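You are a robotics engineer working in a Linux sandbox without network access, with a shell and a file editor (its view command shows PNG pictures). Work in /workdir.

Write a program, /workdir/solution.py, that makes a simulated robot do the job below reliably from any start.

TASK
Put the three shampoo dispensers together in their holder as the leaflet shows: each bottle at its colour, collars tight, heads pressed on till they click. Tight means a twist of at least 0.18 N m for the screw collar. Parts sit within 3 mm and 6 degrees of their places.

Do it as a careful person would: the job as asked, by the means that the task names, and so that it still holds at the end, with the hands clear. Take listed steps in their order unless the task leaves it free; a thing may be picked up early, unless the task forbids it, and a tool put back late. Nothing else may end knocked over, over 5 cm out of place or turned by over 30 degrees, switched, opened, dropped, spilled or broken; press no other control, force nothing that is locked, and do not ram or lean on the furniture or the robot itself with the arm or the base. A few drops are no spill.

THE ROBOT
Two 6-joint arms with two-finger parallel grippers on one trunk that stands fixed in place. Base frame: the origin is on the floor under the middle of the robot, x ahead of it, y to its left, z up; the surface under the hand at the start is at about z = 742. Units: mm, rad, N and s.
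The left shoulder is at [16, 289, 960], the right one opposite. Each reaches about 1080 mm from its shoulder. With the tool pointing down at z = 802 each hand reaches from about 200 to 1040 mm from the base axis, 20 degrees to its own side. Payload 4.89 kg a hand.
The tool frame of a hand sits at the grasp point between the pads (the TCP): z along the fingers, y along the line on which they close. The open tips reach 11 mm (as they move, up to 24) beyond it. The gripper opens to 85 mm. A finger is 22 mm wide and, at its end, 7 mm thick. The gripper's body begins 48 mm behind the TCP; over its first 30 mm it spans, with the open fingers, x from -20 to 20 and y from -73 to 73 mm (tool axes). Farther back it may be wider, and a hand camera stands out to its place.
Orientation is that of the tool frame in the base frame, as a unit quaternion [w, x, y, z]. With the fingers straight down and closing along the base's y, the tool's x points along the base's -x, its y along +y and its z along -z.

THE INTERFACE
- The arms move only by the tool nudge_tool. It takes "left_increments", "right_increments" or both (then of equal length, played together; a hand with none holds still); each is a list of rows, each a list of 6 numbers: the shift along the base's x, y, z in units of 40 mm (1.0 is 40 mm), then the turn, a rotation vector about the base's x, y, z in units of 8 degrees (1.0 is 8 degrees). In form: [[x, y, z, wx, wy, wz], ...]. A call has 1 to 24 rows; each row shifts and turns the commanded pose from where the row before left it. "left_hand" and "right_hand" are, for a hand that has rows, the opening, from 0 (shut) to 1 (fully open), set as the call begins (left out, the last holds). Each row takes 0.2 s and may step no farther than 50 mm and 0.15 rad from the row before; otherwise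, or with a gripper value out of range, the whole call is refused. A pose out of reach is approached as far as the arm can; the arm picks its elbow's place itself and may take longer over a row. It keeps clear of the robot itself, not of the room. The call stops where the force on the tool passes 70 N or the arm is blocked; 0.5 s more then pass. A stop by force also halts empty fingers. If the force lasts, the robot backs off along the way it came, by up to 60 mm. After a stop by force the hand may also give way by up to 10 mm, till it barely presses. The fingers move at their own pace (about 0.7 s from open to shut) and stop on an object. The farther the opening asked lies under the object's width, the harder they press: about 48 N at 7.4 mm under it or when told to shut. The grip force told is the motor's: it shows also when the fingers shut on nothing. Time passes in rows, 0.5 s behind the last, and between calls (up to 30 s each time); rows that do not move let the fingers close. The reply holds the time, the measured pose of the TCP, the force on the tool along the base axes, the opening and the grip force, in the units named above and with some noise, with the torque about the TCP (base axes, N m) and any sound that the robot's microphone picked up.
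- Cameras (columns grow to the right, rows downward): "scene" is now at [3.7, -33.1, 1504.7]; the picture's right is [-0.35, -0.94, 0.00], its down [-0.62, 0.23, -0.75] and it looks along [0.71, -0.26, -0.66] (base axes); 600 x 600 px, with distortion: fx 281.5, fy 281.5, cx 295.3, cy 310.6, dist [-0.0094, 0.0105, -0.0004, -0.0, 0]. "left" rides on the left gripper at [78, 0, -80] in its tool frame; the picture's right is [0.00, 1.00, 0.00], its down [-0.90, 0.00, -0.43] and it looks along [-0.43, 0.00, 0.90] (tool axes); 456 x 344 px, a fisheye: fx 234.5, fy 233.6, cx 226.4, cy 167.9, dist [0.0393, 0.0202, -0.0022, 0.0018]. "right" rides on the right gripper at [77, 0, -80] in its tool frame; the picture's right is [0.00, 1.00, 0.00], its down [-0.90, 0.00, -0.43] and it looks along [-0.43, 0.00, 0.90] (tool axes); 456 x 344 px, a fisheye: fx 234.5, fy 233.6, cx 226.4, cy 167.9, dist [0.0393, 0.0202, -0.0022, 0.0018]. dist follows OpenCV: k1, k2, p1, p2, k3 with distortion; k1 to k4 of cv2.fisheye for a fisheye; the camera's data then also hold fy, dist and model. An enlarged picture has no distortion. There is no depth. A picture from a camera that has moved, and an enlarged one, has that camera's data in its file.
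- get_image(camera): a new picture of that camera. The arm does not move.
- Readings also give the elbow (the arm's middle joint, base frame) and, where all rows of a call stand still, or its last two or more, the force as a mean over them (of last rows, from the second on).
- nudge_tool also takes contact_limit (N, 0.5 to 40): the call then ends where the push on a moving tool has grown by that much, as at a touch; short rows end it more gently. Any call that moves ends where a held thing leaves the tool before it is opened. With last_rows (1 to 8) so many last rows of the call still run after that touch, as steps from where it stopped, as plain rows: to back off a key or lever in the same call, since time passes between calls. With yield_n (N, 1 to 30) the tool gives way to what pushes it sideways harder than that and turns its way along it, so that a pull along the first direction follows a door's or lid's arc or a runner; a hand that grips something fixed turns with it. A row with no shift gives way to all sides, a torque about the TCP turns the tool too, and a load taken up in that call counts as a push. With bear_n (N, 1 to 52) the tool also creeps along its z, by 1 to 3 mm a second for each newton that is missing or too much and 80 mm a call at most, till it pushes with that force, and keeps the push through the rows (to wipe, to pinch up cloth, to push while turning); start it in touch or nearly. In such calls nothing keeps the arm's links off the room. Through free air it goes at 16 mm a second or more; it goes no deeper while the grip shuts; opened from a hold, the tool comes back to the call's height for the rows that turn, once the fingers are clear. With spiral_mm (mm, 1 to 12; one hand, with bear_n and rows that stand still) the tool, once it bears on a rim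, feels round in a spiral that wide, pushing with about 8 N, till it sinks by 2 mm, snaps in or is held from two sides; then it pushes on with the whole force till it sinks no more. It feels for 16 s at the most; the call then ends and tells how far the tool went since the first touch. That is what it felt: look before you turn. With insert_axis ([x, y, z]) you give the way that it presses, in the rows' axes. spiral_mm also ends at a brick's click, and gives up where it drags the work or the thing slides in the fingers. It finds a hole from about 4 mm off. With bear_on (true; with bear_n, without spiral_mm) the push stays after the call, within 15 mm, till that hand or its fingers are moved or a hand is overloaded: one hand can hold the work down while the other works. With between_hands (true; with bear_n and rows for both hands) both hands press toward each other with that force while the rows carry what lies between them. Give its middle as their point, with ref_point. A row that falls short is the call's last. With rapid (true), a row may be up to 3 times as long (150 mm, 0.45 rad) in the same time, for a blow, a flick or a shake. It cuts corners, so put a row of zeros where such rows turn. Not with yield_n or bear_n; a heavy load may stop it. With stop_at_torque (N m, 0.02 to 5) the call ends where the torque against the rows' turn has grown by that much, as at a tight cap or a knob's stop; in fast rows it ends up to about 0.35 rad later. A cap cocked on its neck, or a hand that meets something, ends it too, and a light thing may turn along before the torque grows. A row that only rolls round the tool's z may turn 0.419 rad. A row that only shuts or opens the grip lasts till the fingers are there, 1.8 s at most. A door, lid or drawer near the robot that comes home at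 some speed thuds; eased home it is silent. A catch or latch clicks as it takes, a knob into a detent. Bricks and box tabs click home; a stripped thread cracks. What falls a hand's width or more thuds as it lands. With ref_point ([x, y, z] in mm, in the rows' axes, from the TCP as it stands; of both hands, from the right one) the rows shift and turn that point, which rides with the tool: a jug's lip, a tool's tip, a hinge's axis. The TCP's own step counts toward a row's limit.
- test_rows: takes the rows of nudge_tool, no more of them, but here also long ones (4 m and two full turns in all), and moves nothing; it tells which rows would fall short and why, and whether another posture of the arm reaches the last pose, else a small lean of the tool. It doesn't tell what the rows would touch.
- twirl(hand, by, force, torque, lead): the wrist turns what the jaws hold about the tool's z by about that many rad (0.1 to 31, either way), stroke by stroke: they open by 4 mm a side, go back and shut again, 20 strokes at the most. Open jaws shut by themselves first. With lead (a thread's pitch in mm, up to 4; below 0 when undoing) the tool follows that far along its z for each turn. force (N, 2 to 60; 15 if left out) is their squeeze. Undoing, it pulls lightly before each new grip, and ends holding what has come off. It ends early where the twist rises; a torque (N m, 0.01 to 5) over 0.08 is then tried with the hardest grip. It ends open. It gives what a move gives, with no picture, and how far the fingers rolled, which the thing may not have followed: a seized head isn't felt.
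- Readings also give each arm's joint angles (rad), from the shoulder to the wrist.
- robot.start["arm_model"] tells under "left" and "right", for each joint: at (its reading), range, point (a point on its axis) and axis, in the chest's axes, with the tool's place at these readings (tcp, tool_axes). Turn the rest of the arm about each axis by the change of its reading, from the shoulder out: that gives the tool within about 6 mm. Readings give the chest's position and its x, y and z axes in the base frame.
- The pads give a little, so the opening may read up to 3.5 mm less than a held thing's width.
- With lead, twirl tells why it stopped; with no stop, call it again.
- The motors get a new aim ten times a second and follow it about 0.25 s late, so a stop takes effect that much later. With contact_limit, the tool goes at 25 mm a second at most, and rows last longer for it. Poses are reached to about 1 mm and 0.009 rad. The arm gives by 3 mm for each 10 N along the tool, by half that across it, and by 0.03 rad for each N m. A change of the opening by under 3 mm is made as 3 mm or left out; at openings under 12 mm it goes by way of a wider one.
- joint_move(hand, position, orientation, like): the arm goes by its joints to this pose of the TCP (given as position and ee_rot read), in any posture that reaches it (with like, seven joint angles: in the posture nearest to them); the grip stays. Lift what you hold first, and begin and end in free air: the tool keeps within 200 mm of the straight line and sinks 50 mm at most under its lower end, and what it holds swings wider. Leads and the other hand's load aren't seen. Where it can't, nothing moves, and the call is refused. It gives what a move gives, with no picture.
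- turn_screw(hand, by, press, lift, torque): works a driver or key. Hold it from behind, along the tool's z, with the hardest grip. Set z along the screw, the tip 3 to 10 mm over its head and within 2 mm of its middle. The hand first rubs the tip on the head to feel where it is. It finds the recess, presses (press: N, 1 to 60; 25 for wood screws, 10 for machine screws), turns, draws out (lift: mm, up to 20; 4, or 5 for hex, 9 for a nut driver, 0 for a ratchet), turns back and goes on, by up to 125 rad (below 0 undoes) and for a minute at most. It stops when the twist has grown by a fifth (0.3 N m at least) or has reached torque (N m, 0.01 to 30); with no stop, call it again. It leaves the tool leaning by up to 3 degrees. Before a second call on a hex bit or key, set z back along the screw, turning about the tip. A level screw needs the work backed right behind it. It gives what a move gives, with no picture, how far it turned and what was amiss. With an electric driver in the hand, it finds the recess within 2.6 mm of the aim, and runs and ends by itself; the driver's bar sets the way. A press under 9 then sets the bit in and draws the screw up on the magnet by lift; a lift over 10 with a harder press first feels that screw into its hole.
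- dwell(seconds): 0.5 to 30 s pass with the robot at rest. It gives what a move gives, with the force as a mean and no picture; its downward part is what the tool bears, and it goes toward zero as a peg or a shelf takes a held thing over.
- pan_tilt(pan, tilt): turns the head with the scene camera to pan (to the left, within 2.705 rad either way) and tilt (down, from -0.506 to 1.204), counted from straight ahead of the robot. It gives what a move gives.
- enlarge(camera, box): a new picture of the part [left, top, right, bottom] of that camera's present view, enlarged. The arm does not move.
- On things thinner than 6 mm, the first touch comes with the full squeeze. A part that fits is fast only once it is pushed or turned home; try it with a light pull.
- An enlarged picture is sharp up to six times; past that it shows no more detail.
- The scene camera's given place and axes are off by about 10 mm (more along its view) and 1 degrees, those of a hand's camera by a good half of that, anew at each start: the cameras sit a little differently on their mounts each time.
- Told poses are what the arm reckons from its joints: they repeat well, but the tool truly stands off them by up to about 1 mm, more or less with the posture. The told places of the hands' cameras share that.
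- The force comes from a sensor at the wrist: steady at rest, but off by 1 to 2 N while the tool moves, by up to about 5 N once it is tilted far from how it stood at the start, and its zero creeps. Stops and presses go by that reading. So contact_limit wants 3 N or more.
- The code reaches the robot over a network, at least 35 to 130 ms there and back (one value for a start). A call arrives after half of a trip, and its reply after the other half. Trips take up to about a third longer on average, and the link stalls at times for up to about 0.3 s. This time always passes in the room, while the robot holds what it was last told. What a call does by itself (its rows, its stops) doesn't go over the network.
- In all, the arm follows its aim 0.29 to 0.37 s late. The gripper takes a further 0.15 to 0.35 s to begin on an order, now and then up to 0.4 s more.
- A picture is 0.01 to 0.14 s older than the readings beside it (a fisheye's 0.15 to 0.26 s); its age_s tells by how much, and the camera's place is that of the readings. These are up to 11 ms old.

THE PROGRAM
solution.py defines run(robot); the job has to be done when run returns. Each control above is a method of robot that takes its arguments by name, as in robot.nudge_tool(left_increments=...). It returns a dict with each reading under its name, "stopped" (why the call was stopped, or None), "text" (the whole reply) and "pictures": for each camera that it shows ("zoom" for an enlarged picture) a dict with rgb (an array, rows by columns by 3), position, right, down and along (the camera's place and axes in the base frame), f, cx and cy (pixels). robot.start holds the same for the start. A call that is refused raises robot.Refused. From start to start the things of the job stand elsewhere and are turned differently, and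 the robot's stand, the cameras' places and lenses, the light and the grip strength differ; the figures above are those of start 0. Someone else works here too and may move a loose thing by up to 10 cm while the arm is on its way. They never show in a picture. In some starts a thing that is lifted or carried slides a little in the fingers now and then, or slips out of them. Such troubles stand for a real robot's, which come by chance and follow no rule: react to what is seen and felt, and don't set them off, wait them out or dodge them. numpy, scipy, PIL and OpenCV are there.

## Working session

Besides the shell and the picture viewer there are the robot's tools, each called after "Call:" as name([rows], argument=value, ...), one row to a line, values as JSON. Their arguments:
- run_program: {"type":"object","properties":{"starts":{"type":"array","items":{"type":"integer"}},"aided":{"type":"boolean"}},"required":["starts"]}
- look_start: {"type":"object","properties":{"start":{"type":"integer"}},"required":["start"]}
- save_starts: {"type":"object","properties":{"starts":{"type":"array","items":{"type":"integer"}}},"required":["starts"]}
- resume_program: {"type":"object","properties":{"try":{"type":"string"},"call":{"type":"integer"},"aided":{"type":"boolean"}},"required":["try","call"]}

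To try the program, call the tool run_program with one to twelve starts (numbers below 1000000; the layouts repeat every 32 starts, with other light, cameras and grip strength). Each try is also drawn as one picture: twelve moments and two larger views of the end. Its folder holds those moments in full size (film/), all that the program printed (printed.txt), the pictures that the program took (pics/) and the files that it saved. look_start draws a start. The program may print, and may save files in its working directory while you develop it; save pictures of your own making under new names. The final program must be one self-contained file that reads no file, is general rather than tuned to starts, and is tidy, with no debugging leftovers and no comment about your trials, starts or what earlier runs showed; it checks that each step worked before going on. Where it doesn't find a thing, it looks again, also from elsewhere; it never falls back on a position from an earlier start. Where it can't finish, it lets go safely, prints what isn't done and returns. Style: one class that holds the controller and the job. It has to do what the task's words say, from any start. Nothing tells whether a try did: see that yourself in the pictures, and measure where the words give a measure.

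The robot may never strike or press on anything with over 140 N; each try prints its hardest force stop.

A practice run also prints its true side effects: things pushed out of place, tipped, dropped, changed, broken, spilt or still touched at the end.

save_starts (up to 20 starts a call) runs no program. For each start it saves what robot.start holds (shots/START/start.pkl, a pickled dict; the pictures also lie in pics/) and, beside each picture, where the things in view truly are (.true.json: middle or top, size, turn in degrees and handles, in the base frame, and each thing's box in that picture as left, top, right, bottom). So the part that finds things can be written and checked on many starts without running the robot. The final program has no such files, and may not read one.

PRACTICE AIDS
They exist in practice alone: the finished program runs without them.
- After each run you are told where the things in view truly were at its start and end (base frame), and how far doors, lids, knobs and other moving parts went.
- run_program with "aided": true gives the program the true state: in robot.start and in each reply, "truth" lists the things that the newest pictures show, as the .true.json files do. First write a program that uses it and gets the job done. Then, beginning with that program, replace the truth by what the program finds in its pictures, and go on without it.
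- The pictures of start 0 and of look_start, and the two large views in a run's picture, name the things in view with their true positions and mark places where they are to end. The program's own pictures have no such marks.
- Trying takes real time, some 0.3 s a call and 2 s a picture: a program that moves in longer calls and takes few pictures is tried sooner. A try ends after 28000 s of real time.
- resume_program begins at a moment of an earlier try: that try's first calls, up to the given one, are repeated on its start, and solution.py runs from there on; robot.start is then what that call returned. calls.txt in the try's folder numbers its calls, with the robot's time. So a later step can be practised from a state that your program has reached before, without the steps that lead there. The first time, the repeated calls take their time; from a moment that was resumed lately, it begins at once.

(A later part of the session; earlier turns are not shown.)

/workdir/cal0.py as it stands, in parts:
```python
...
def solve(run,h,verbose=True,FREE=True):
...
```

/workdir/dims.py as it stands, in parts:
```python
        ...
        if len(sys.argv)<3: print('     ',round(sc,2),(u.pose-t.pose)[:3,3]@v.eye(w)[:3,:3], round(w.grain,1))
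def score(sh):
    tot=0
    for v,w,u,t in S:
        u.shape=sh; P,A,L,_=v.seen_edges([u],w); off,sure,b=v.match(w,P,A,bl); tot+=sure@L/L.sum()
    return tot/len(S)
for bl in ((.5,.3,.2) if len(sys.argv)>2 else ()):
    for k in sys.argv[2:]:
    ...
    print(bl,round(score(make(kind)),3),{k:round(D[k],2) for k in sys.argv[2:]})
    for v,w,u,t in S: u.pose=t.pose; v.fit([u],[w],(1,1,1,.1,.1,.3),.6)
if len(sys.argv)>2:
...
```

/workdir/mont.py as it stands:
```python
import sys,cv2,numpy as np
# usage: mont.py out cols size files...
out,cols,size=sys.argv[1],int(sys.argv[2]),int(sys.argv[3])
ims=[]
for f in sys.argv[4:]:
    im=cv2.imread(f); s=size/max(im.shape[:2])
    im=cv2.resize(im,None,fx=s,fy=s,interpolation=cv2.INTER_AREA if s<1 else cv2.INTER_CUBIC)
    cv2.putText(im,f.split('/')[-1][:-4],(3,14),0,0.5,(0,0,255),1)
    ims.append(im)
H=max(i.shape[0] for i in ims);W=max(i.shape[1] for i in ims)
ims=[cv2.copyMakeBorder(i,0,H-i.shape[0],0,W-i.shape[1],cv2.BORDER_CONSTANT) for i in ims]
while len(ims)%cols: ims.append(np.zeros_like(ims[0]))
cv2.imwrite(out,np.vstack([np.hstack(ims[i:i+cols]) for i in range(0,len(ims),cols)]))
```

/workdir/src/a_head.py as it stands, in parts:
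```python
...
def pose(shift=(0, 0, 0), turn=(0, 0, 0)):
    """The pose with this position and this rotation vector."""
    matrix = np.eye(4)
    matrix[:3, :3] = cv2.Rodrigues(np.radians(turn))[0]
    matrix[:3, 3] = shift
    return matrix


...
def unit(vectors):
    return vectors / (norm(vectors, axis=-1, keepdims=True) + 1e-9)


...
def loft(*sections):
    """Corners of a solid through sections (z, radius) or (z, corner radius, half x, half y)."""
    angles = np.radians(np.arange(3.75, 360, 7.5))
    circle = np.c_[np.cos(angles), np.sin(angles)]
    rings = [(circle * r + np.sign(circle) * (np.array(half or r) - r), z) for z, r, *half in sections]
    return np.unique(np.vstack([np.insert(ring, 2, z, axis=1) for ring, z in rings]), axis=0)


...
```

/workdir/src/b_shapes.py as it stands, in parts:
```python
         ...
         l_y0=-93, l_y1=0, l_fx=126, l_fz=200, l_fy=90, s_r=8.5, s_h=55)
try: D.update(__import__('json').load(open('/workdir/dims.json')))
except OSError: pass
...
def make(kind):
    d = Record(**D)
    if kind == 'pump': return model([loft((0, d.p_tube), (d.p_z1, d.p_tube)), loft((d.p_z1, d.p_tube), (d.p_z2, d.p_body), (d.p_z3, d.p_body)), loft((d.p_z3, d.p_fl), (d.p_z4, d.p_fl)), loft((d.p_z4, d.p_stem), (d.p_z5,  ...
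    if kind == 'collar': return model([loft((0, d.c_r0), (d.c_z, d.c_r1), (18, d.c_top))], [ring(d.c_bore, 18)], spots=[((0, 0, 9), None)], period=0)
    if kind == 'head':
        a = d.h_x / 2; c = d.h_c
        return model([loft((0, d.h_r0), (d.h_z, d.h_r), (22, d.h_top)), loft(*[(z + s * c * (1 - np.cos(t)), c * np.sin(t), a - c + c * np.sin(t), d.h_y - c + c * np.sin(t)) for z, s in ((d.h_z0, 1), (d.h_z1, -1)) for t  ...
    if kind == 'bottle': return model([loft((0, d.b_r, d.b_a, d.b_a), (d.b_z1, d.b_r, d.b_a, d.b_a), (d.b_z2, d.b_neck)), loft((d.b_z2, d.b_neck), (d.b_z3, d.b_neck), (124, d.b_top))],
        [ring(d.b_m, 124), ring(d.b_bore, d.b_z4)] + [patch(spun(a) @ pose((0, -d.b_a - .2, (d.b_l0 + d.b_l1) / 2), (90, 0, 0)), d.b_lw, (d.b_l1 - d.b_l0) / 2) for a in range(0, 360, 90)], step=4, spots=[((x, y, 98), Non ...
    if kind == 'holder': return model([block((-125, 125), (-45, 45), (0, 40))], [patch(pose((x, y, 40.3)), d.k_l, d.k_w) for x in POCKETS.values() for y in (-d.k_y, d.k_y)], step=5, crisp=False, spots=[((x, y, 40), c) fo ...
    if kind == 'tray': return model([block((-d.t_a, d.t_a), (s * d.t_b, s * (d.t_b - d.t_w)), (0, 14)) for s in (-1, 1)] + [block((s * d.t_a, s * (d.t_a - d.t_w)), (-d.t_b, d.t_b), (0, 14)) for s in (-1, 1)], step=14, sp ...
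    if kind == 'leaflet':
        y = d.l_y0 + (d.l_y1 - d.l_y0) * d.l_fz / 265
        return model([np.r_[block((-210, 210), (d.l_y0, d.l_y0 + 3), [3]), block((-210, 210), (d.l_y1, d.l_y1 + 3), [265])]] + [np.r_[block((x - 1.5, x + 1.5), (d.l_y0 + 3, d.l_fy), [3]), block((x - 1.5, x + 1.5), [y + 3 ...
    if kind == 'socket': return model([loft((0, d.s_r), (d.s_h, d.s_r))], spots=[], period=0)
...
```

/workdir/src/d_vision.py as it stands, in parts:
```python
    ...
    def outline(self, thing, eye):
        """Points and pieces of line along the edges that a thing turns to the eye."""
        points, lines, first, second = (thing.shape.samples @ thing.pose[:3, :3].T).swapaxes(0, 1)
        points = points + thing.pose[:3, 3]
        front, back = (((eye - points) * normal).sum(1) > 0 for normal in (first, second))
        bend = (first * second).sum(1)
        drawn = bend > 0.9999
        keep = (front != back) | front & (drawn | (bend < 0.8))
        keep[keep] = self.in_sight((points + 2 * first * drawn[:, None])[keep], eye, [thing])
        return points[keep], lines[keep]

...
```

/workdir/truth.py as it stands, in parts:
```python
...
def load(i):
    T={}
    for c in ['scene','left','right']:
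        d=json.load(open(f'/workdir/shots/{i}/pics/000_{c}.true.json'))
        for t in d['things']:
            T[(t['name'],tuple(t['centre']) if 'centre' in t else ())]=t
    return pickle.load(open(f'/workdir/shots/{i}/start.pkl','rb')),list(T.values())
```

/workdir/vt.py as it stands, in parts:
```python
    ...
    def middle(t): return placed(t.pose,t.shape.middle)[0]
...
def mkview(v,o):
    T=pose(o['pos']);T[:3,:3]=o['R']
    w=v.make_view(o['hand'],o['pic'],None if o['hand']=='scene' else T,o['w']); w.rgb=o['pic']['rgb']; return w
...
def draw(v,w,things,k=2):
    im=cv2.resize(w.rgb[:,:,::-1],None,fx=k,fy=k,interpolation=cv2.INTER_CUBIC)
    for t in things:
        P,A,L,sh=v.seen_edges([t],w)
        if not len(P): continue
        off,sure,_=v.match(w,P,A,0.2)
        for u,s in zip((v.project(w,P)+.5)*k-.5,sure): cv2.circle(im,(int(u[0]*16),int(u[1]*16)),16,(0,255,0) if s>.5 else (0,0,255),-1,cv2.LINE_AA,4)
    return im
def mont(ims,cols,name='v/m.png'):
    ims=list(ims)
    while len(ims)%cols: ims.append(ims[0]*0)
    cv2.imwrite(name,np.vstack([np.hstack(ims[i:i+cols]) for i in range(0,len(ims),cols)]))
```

```bash
cd /workdir && python - <<'E'
s=open('dims.py').read()
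s=s.replace("def score(sh):","""def retri():
    for t in {id(x[3]):x[3] for x in S}.values():
        G=[x for x in S if x[3] is t]; A=np.diag([0,0,1.]); b=A@V.middle(t)*0; A=A*0
        for v,w,u,_ in G:
            e=v.eye(w)[:3,3]; d=unit(V.middle(u)-e); Q=np.eye(3)-np.outer(d,d); A+=Q; b+=Q@e
        X=np.linalg.solve(A,b); t.X=X
        for v,w,u,_ in G:
            e=v.eye(w)[:3,3]; d=unit(V.middle(u)-e); u.pose=pose(d*(d@(X-V.middle(u))))@u.pose
            ax=pose(turn=np.degrees(np.arccos(d[2]))*unit(np.cross((0,0,1),d)))
            v.fit([u],[w],(1,1,.02,.1,.1,.1),.5,axes=ax)
if len(sys.argv)>2: retri()
def score(sh):""").replace("    for v,w,u,t in S: u.pose=t.pose; v.fit([u],[w],(1,1,1,.1,.1,.3),.6)","    retri()").replace("(.5,.3,.2)","(.5,.3,.2,.1,.06)")
open('dims.py','w').write(s)
E
(python dims.py collar c_r0 c_r1 c_z c_top c_bore; python dims.py head h_r0 h_r h_z h_top h_x h_y h_z0 h_z1 h_c ) > a.txt & 
(python dims.py pump p_tube p_z1 p_z2 p_body p_z3 p_z4 p_fl p_stem p_z5 p_top ; python dims.py bottle b_a b_r b_z1 b_z2 b_neck b_z3 b_top b_m b_bore b_z4 b_lw b_l0 b_l1) > b.txt; wait; cat a.txt b.txt; python mont.py v/m.png 1 1500 v/collar.png v/head.png;  python mont.py v/m1.png 1 1500 v/pump.png v/bottle.png
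```

```text
16 multi 0.62 [-0.55 -0.67 -0.03] [-0.7   0.15]
19 multi 0.69 [0.21 0.32 0.28] [-0.58 -0.16]
9 multi 0.66 [ 0.16 -0.22  0.34] [-0.74  0.01]
0.5 0.917 {'c_r0': 18.13, 'c_r1': 18.0, 'c_z': 17.33, 'c_top': 16.33, 'c_bore': 6.75}
0.3 0.881 {'c_r0': 17.93, 'c_r1': 18.2, 'c_z': 17.33, 'c_top': 16.93, 'c_bore': 6.75}
0.2 0.824 {'c_r0': 18.07, 'c_r1': 18.2, 'c_z': 17.33, 'c_top': 17.2, 'c_bore': 6.75}
0.1 0.835 {'c_r0': 18.13, 'c_r1': 18.13, 'c_z': 17.33, 'c_top': 17.2, 'c_bore': 6.75}
0.06 0.841 {'c_r0': 18.13, 'c_r1': 18.17, 'c_z': 17.29, 'c_top': 17.2, 'c_bore': 6.75}
16 multi 0.51 [ 0.01 -0.19 -0.4 ] [ 0.2  -0.04]
19 multi 0.58 [-0.49 -0.2   0.02] [ 0.7  -0.08]
9 multi 0.54 [0.47 0.59 0.03] [ 0.64 -0.53]
0.5 0.857 {'h_r0': 12.5, 'h_r': 12.5, 'h_z': 20.17, 'h_top': 9.8, 'h_x': 32.5, 'h_y': 4.5, 'h_z0': 11.0, 'h_z1': 20.0, 'h_c': 0.83}
0.3 0.872 {'h_r0': 12.5, 'h_r': 12.5, 'h_z': 20.17, 'h_top': 10.0, 'h_x': 32.7, 'h_y': 4.5, 'h_z0': 11.2, 'h_z1': 20.6, 'h_c': 1.43}
0.2 0.836 {'h_r0': 12.5, 'h_r': 12.5, 'h_z': 20.17, 'h_top': 10.0, 'h_x': 32.83, 'h_y': 4.5, 'h_z0': 11.33, 'h_z1': 20.6, 'h_c': 1.43}
0.1 0.85 {'h_r0': 12.5, 'h_r': 12.57, 'h_z': 20.1, 'h_top': 10.0, 'h_x': 32.9, 'h_y': 4.5, 'h_z0': 11.33, 'h_z1': 20.6, 'h_c': 1.43}
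0.06 0.857 {'h_r0': 12.46, 'h_r': 12.57, 'h_z': 20.1, 'h_top': 10.0, 'h_x': 33.02, 'h_y': 4.5, 'h_z0': 11.33, 'h_z1': 20.6, 'h_c': 1.47}
16 multi 0.48 [ 1.65 -0.72 -0.34] [-0.58 -0.22]
19 multi 0.69 [-0.06 -0.09  0.36] [-0.1  -0.12]
9 multi 0.58 [-0.04  0.47  0.44] [-0.09 -0.09]
0.5 0.87 {'p_tube': 3.5, 'p_z1': 78.0, 'p_z2': 86.0, 'p_body': 7.5, 'p_z3': 112.0, 'p_z4': 114.0, 'p_fl': 13.0, 'p_stem': 6.0, 'p_z5': 143.33, 'p_top': 4.33}
0.3 0.833 {'p_tube': 3.5, 'p_z1': 78.0, 'p_z2': 86.0, 'p_body': 7.5, 'p_z3': 112.2, 'p_z4': 114.2, 'p_fl': 13.0, 'p_stem': 6.0, 'p_z5': 142.93, 'p_top': 4.53}
0.2 0.808 {'p_tube': 3.5, 'p_z1': 78.0, 'p_z2': 86.0, 'p_body': 7.5, 'p_z3': 112.2, 'p_z4': 114.2, 'p_fl': 13.0, 'p_stem': 6.0, 'p_z5': 143.07, 'p_top': 4.67}
0.1 0.813 {'p_tube': 3.57, 'p_z1': 78.0, 'p_z2': 86.0, 'p_body': 7.5, 'p_z3': 112.2, 'p_z4': 114.2, 'p_fl': 13.0, 'p_stem': 6.0, 'p_z5': 143.07, 'p_top': 4.73}
0.06 0.818 {'p_tube': 3.57, 'p_z1': 78.0, 'p_z2': 85.88, 'p_body': 7.5, 'p_z3': 112.2, 'p_z4': 114.2, 'p_fl': 13.04, 'p_stem': 6.0, 'p_z5': 143.07, 'p_top': 4.73}
16 multi 0.4 [ 1.38 -0.66  0.73] [-0.3  -0.19]
19 multi 0.39 [1.05 0.09 0.57] [-0.18  0.1 ]
9 multi 0.4 [0.6  0.13 0.33] [-0.17 -0.08]
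0.5 0.688 {'b_a': 24.67, 'b_r': 8.0, 'b_z1': 98.0, 'b_z2': 108.0, 'b_neck': 13.47, 'b_z3': 123.33, 'b_top': 12.8, 'b_m': 9.37, 'b_bore': 7.87, 'b_z4': 122.17, 'b_lw': 15.33, 'b_l0': 23.0, 'b_l1': 66.0}
0.3 0.643 {'b_a': 24.67, 'b_r': 7.4, 'b_z1': 98.0, 'b_z2': 106.8, 'b_neck': 13.47, 'b_z3': 123.33, 'b_top': 12.6, 'b_m': 9.57, 'b_bore': 8.07, 'b_z4': 122.57, 'b_lw': 15.33, 'b_l0': 23.6, 'b_l1': 66.0}
0.2 0.605 {'b_a': 24.67, 'b_r': 7.4, 'b_z1': 98.0, 'b_z2': 107.2, 'b_neck': 13.47, 'b_z3': 123.2, 'b_top': 12.73, 'b_m': 9.57, 'b_bore': 8.07, 'b_z4': 122.57, 'b_lw': 15.2, 'b_l0': 24.4, 'b_l1': 66.0}
0.1 0.625 {'b_a': 24.73, 'b_r': 7.6, 'b_z1': 97.6, 'b_z2': 107.0, 'b_neck': 13.53, 'b_z3': 123.2, 'b_top': 12.67, 'b_m': 9.57, 'b_bore': 8.07, 'b_z4': 122.5, 'b_lw': 15.27, 'b_l0': 24.4, 'b_l1': 66.0}
0.06 0.636 {'b_a': 24.77, 'b_r': 7.72, 'b_z1': 97.24, 'b_z2': 107.12, 'b_neck': 13.53, 'b_z3': 123.16, 'b_top': 12.71, 'b_m': 9.61, 'b_bore': 8.07, 'b_z4': 122.46, 'b_lw': 15.23, 'b_l0': 24.52, 'b_l1': 66.0}
```

View /workdir/v/m.png

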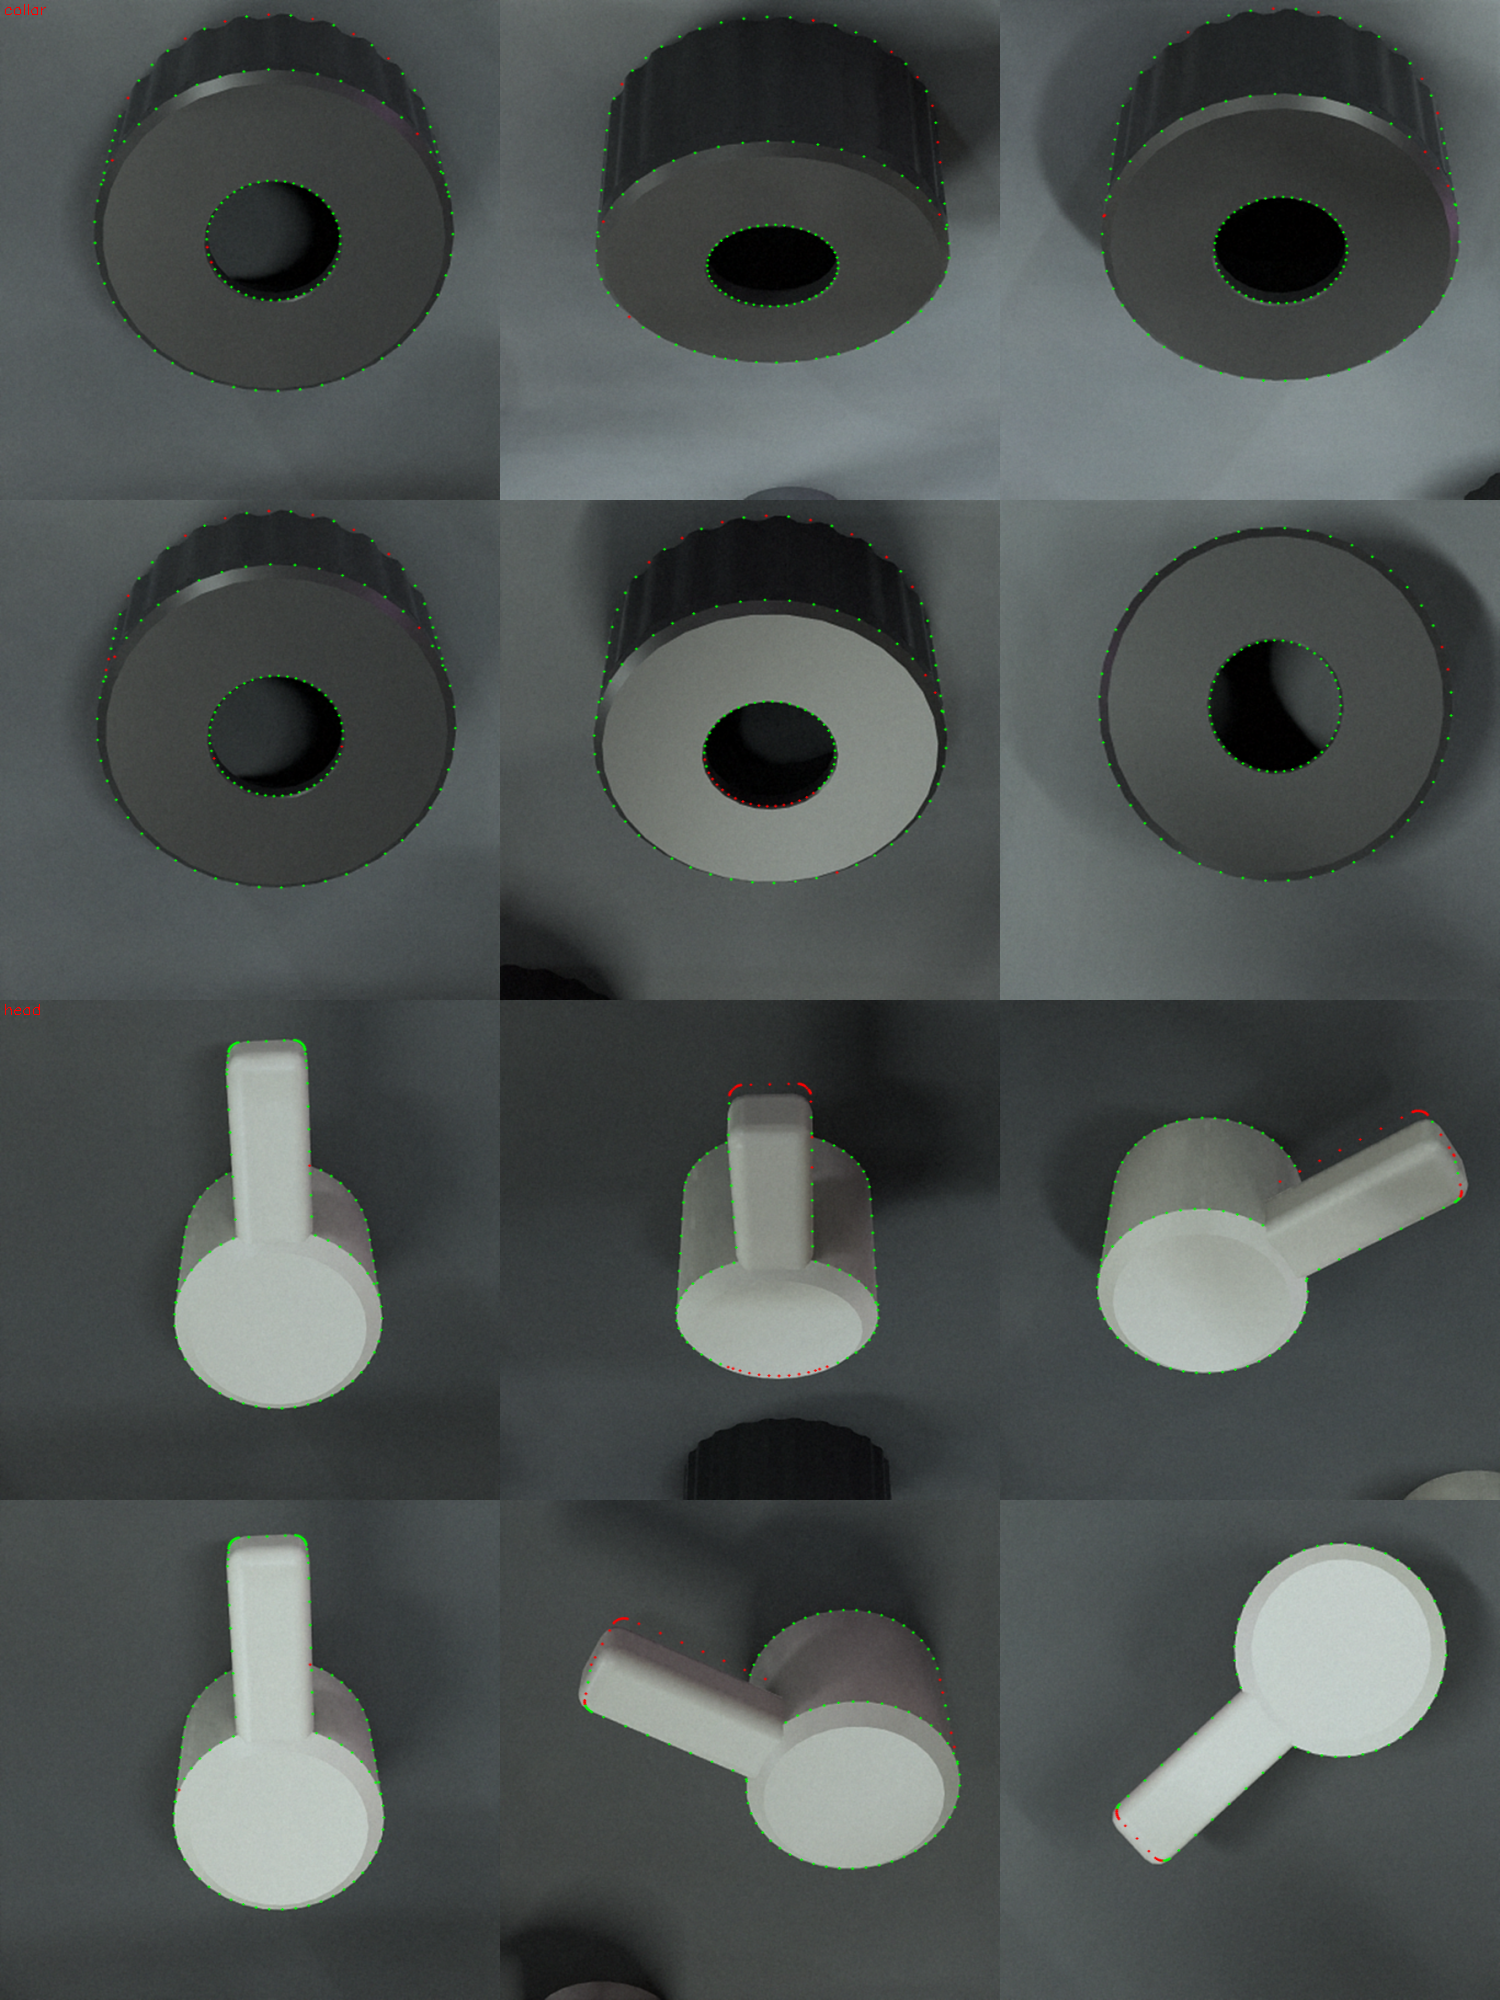

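View /workdir/v/m1.png

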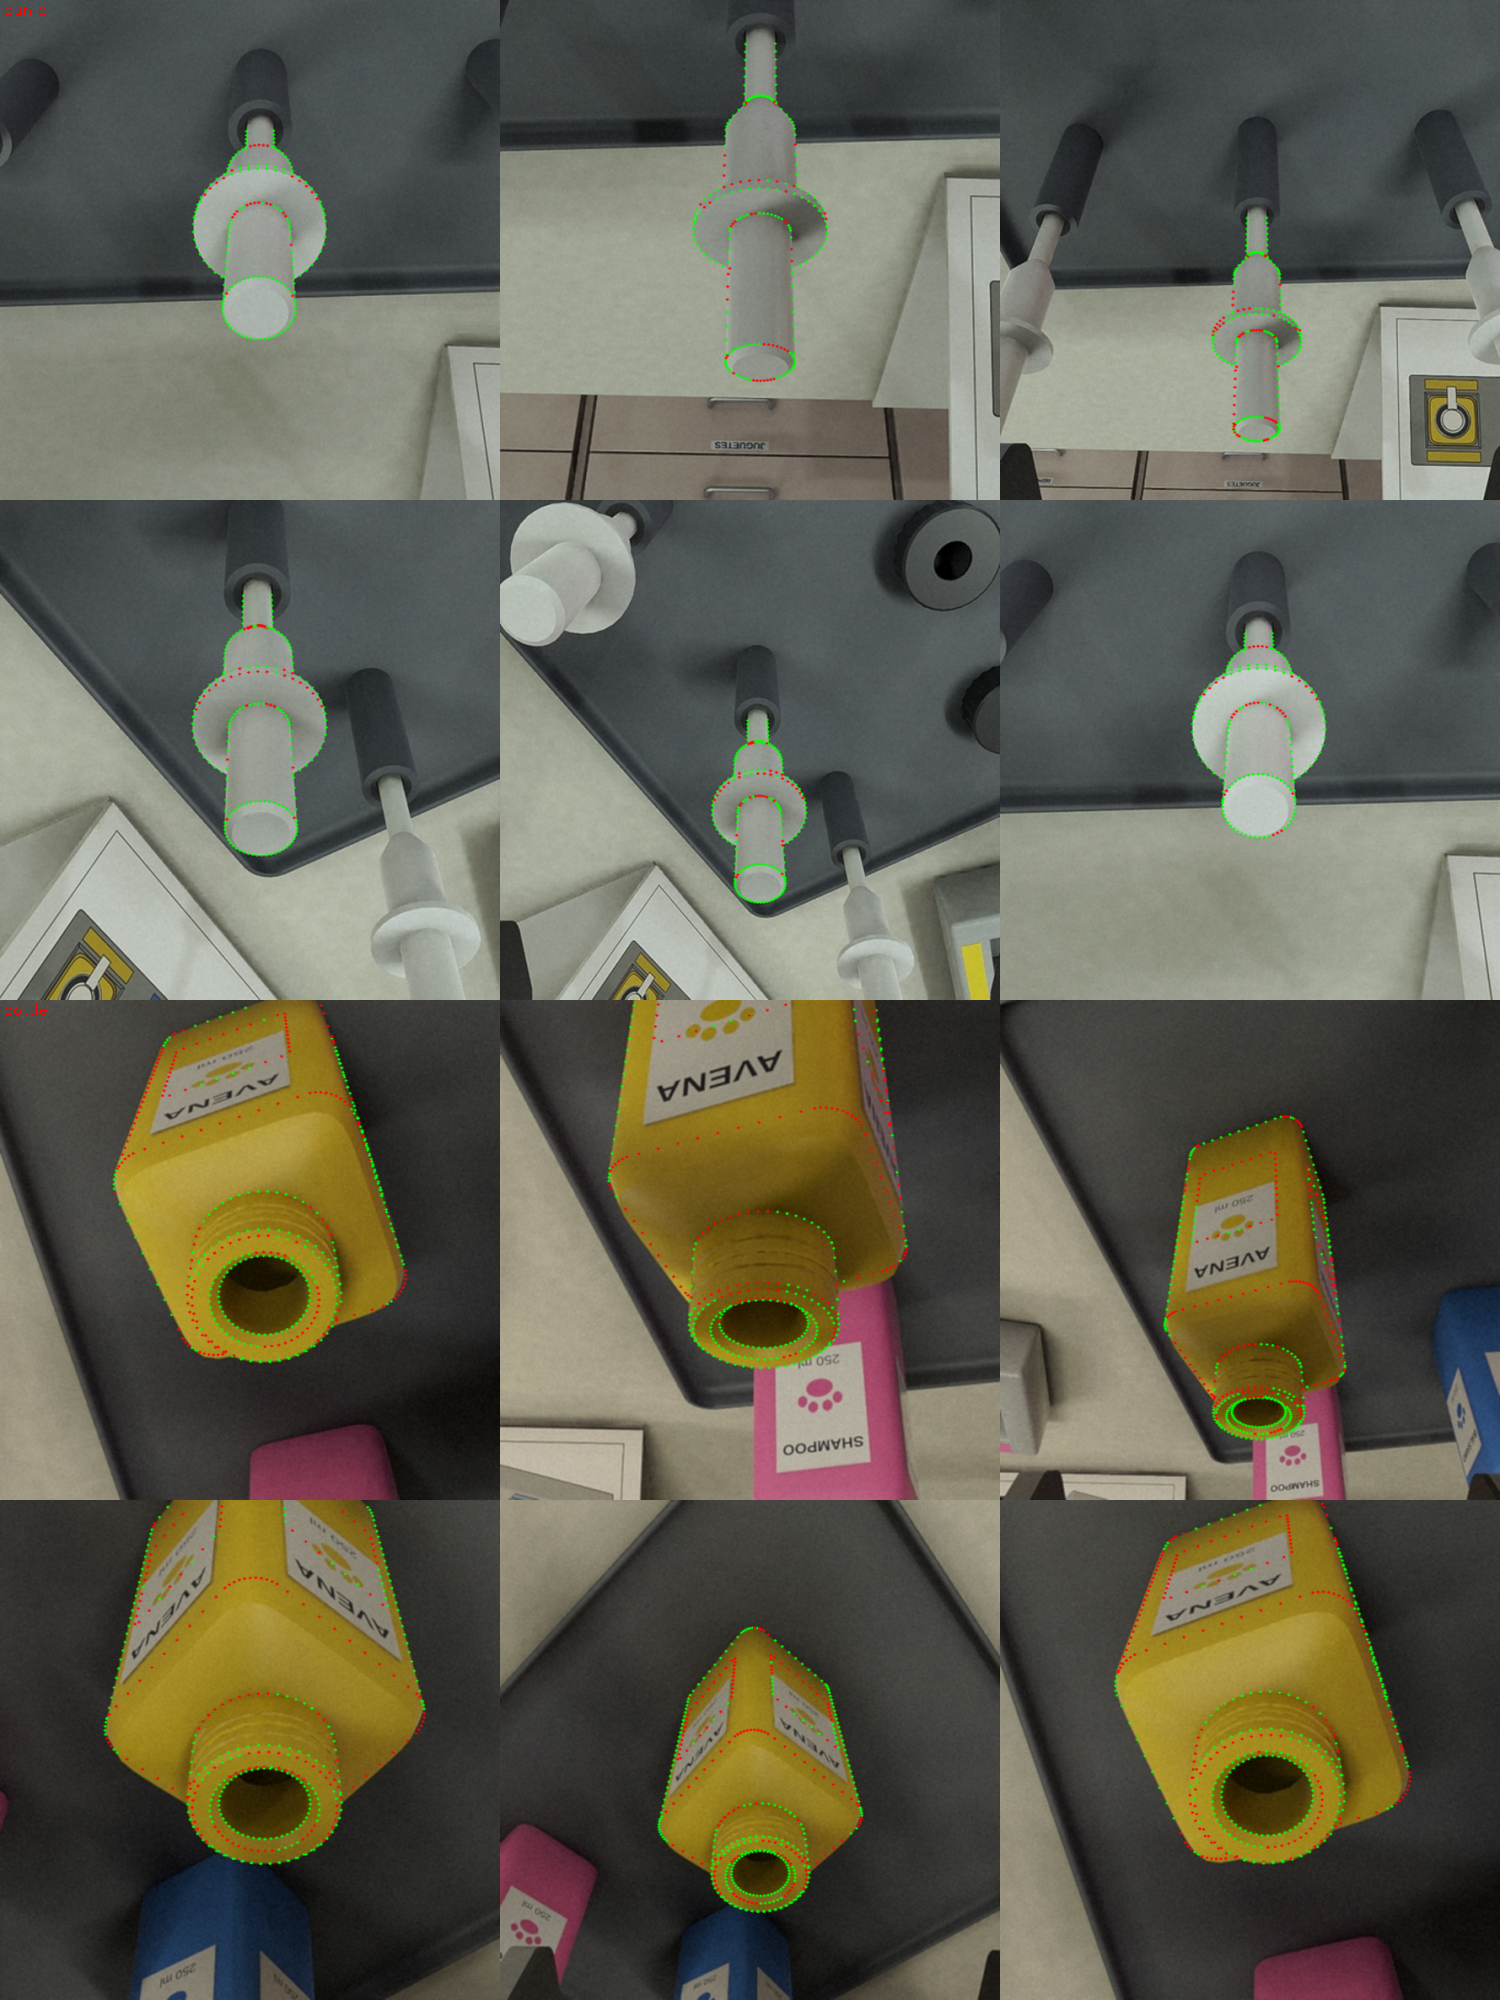

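```bash
cd /workdir && python - <<'E'
import json
d=json.load(open('dims.json'))
d.update(c_r0=18.1,c_r1=18.15,c_z=17.05,c_top=17.2,h_z=20.2,h_top=10.6,h_x=34,h_z0=13.3,h_z1=20.6,h_r=12.5,h_r0=12.5,b_a=25,b_r=7.5,b_z1=97,b_l0=43,b_l1=90,b_lw=16,b_a2=24,b_z5=100.5,b_a3=22.5,b_z6=102.5,b_r3=8,b_a0=24,b_z0=1.5,p_z3=112,p_z4=114,p_z5=142.8,p_top=4.8,p_z2=86)
json.dump(d,open('dims.json','w'))
p='src/b_shapes.py';s=open(p).read()
s=s.replace("loft((0, d.b_r, d.b_a, d.b_a), (d.b_z1, d.b_r, d.b_a, d.b_a), (d.b_z2","loft((0, d.b_r, d.b_a0, d.b_a0), (d.b_z0 + 1.5, d.b_r, d.b_a, d.b_a), (d.b_z1, d.b_r, d.b_a, d.b_a), (d.b_z5, d.b_r, d.b_a2, d.b_a2), (d.b_z6, d.b_r3, d.b_a3, d.b_a3), (d.b_z2");open(p,'w').write(s)
p='src/d_vision.py';s=open(p).read()
s=s.replace("bend < 0.8)","bend < 0.85)");open(p,'w').write(s)
s=open('dims.py').read().replace("(.5,.3,.2,.1,.06)","eval(__import__('os').environ.get('BL','(.15,.1,.06,.06)'))").replace("'b_r')","'b_r','b_r3')");open('dims.py','w').write(s)
E
(python dims.py collar c_r0 c_r1 c_z c_top c_bore|tail -1; python dims.py head h_r0 h_r h_z h_top h_x h_y h_z0 h_z1 h_c|tail -1 ) > a.txt & 
(BL="(.6,.3)" python dims.py bottle b_l0 b_l1 b_lw|tail -1;  BL="(.3,.2,.1,.06)" python dims.py bottle b_l0 b_l1 b_lw b_a b_r b_z1 b_z2 b_a2 b_a3 b_z6 b_r3 b_a0 b_neck b_bore b_z4|tail -1) > b.txt; wait; cat a.txt b.txt; for k in collar head bottle; do python dims.py $k | head -18| tr -d '\n'; echo; done;  python mont.py v/m.png 1 1100 v/head.png v/bottle.png
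```

```text
0.06 0.863 {'c_r0': 18.17, 'c_r1': 18.18, 'c_z': 16.98, 'c_top': 17.2, 'c_bore': 6.86}
0.06 0.902 {'h_r0': 12.5, 'h_r': 12.57, 'h_z': 19.96, 'h_top': 10.54, 'h_x': 33.93, 'h_y': 4.5, 'h_z0': 13.6, 'h_z1': 20.5, 'h_c': 1.57}
0.3 0.773 {'b_l0': 45.4, 'b_l1': 90.0, 'b_lw': 15.0}
0.06 0.811 {'b_l0': 45.32, 'b_l1': 89.4, 'b_lw': 15.09, 'b_a': 24.91, 'b_r': 8.3, 'b_z1': 96.56, 'b_z2': 107.12, 'b_a2': 23.8, 'b_a3': 22.5, 'b_z6': 102.5, 'b_r3': 8.2, 'b_a0': 24.23, 'b_neck': 13.57, 'b_bore': 8.07, 'b_z4': 122.49}
16 multi 0.69 [-0.57 -0.71 -0.16] [-0.05  0.02]      0.86 [-0.08 -0.01 -0.15] 8.4      0.8 [0.18 0.12 0.01] 8.8      0.81 [-0.28  0.01  0.06] 8.4      0.85 [-0.01 -0.11  0.07] 8.3      0.89 [-0.11 -0.1  -0.01] 8.5      0.91 [-0.2  -0.53 -0.12] 8.319 multi 0.8 [0.18 0.3  0.16] [-0.   -0.08]      0.85 [-0.1   0.25 -0.35] 2.2      0.85 [0.01 0.06 0.21] 2.5      0.83 [-0.08 -0.01 -0.01] 2.1      0.88 [-0.05 -0.2   0.01] 2.1      0.92 [ 0.06 -0.07  0.  ] 2.2      0.93 [-0.09  0.04  0.12] 2.19 multi 0.71 [ 0.06 -0.17  0.31] [-0.06 -0.06]      0.86 [ 0.11 -0.11  0.14] 2.2      0.86 [ 0.06 -0.08  0.42] 2.4      0.79 [ 0.22 -0.02  0.13] 2.1
16 multi 0.63 [ 0.01 -0.21 -0.14] [0.29 0.2 ]      0.89 [-0.12  0.21  0.05] 8.1      0.86 [ 0.01 -0.06  0.01] 8.4      0.88 [-0.14  0.24 -0.01] 8.3      0.88 [-0.15 -0.12 -0.  ] 8.2      0.89 [-0.23 -0.2  -0.02] 8.5      0.91 [-0.24 -0.37  0.21] 8.119 multi 0.79 [-0.4  -0.2   0.24] [ 0.4  -0.04]      0.87 [0.01 0.17 0.31] 2.0      0.9 [-0.2  -0.06  0.1 ] 2.2      0.91 [ 0.2  -0.03 -0.08] 2.0      0.88 [0.06 0.26 0.25] 1.9      0.91 [ 0.01 -0.06  0.11] 2.2      0.96 [ 0.03 -0.06  0.71] 1.99 multi 0.81 [0.51 0.53 0.29] [ 0.29 -0.07]      0.92 [-0.   -0.09  0.17] 1.9      0.92 [0.04 0.07 0.02] 2.2      0.89 [-0.07  0.02 -0.03] 2.0
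16 multi 0.68 [ 0.65 -1.15  0.78] [0.04 0.04]      0.74 [-0.03 -0.12  0.19] 13.5      0.72 [-0.1  -0.02 -0.14] 15.8      0.79 [-0.18  0.08  0.1 ] 14.7      0.79 [ 0.07 -0.02 -0.21] 13.1      0.81 [ 0.06 -0.09 -0.54] 13.9      0.75 [ 0.53 -0.06 -0.11] 13.4      0.85 [ 0.13 -0.04  0.06] 14.4      0.86 [ 0.09 -0.15  0.02] 13.3      0.78 [ 0.11 -0.11 -0.08] 12.7      0.76 [ 0.09 -0.09 -0.19] 13.119 multi 0.69 [0.66 0.46 0.58] [ 0.01 -0.01]      0.83 [-0.06  0.01  0.15] 3.6      0.77 [ 0.04 -0.1   0.32] 4.4      0.85 [-0.03 -0.1   0.26] 3.8      0.83 [ 0.01 -0.08 -0.08] 3.5      0.88 [ 0.05 -0.24 -0.29] 3.7      0.84 [-0.01  0.24 -0.05] 3.3
```

View /workdir/v/m.png

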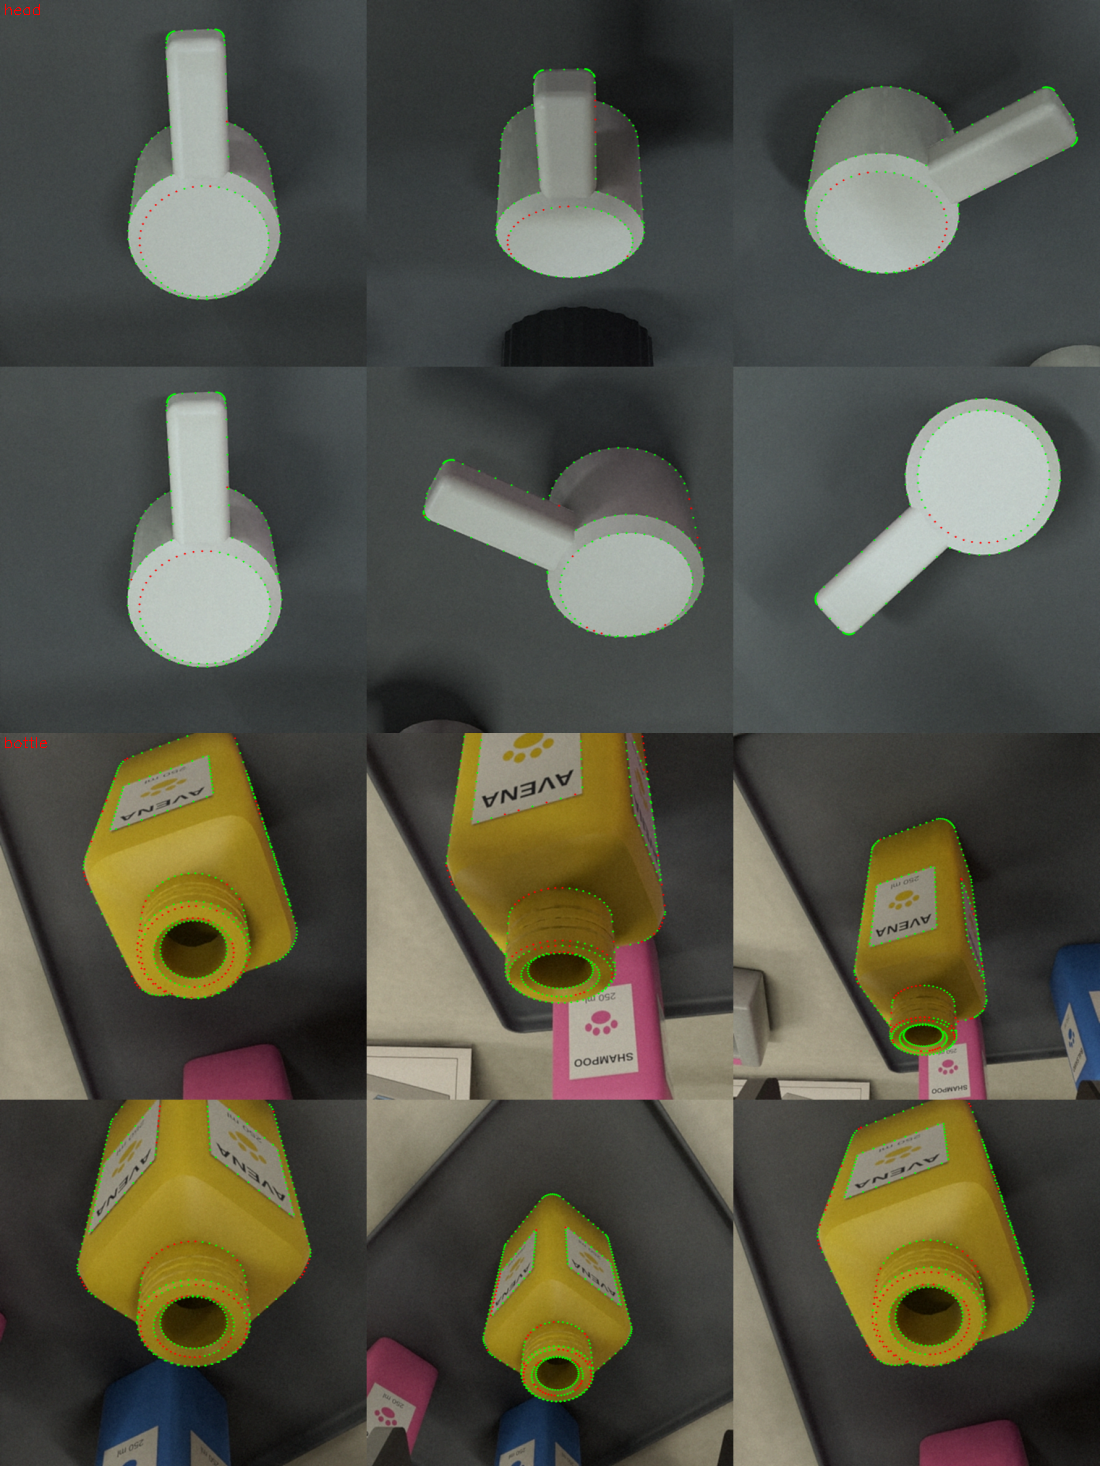

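```bash
cd /workdir && cat > t.py <<'E'
from vt import *
np.set_printoptions(precision=2,suppress=True,linewidth=200)
ims=[];S=[]
for s in (0,1,4,13,27,9):
    out,T=pickle.load(open(f'runs/012_start{s}/data.pkl','rb'))
    v=V(); v.things=[x for x in map(thing,T) if x]; w=mkview(v,out[0])
    tr=[t for t in v.things if t.kind=='tray']; P=[t for t in v.things if t.kind not in('tray','leaflet')]
    v.fit(tr,[w],(0,)*6,15,mount=(10,10,15,1,1,1))
    print(s,v.fit(P,[w],(0,)*6,4,mount=(10,10,15,1,1,1)),v.mount_error['scene'][:3,3])
    ims.append(draw(v,w,[t for t in v.things if t.kind in('tray','leaflet')],1.6)[300:860])
mont(ims[:4],2)
E
python t.py
```

```text
0 0.7317261077660009 [ -0.39 -12.63  21.86]
1 0.7612264895635932 [ 5.77 -8.92 16.82]
4 0.7164853660461545 [-3.96 -2.6  -6.16]
13 0.737822828843979 [ 4.2  -6.78 21.8 ]
27 0.7231892078934922 [-3.3   0.37 -9.09]
9 0.7579282819813613 [0.52 9.45 8.34]
```

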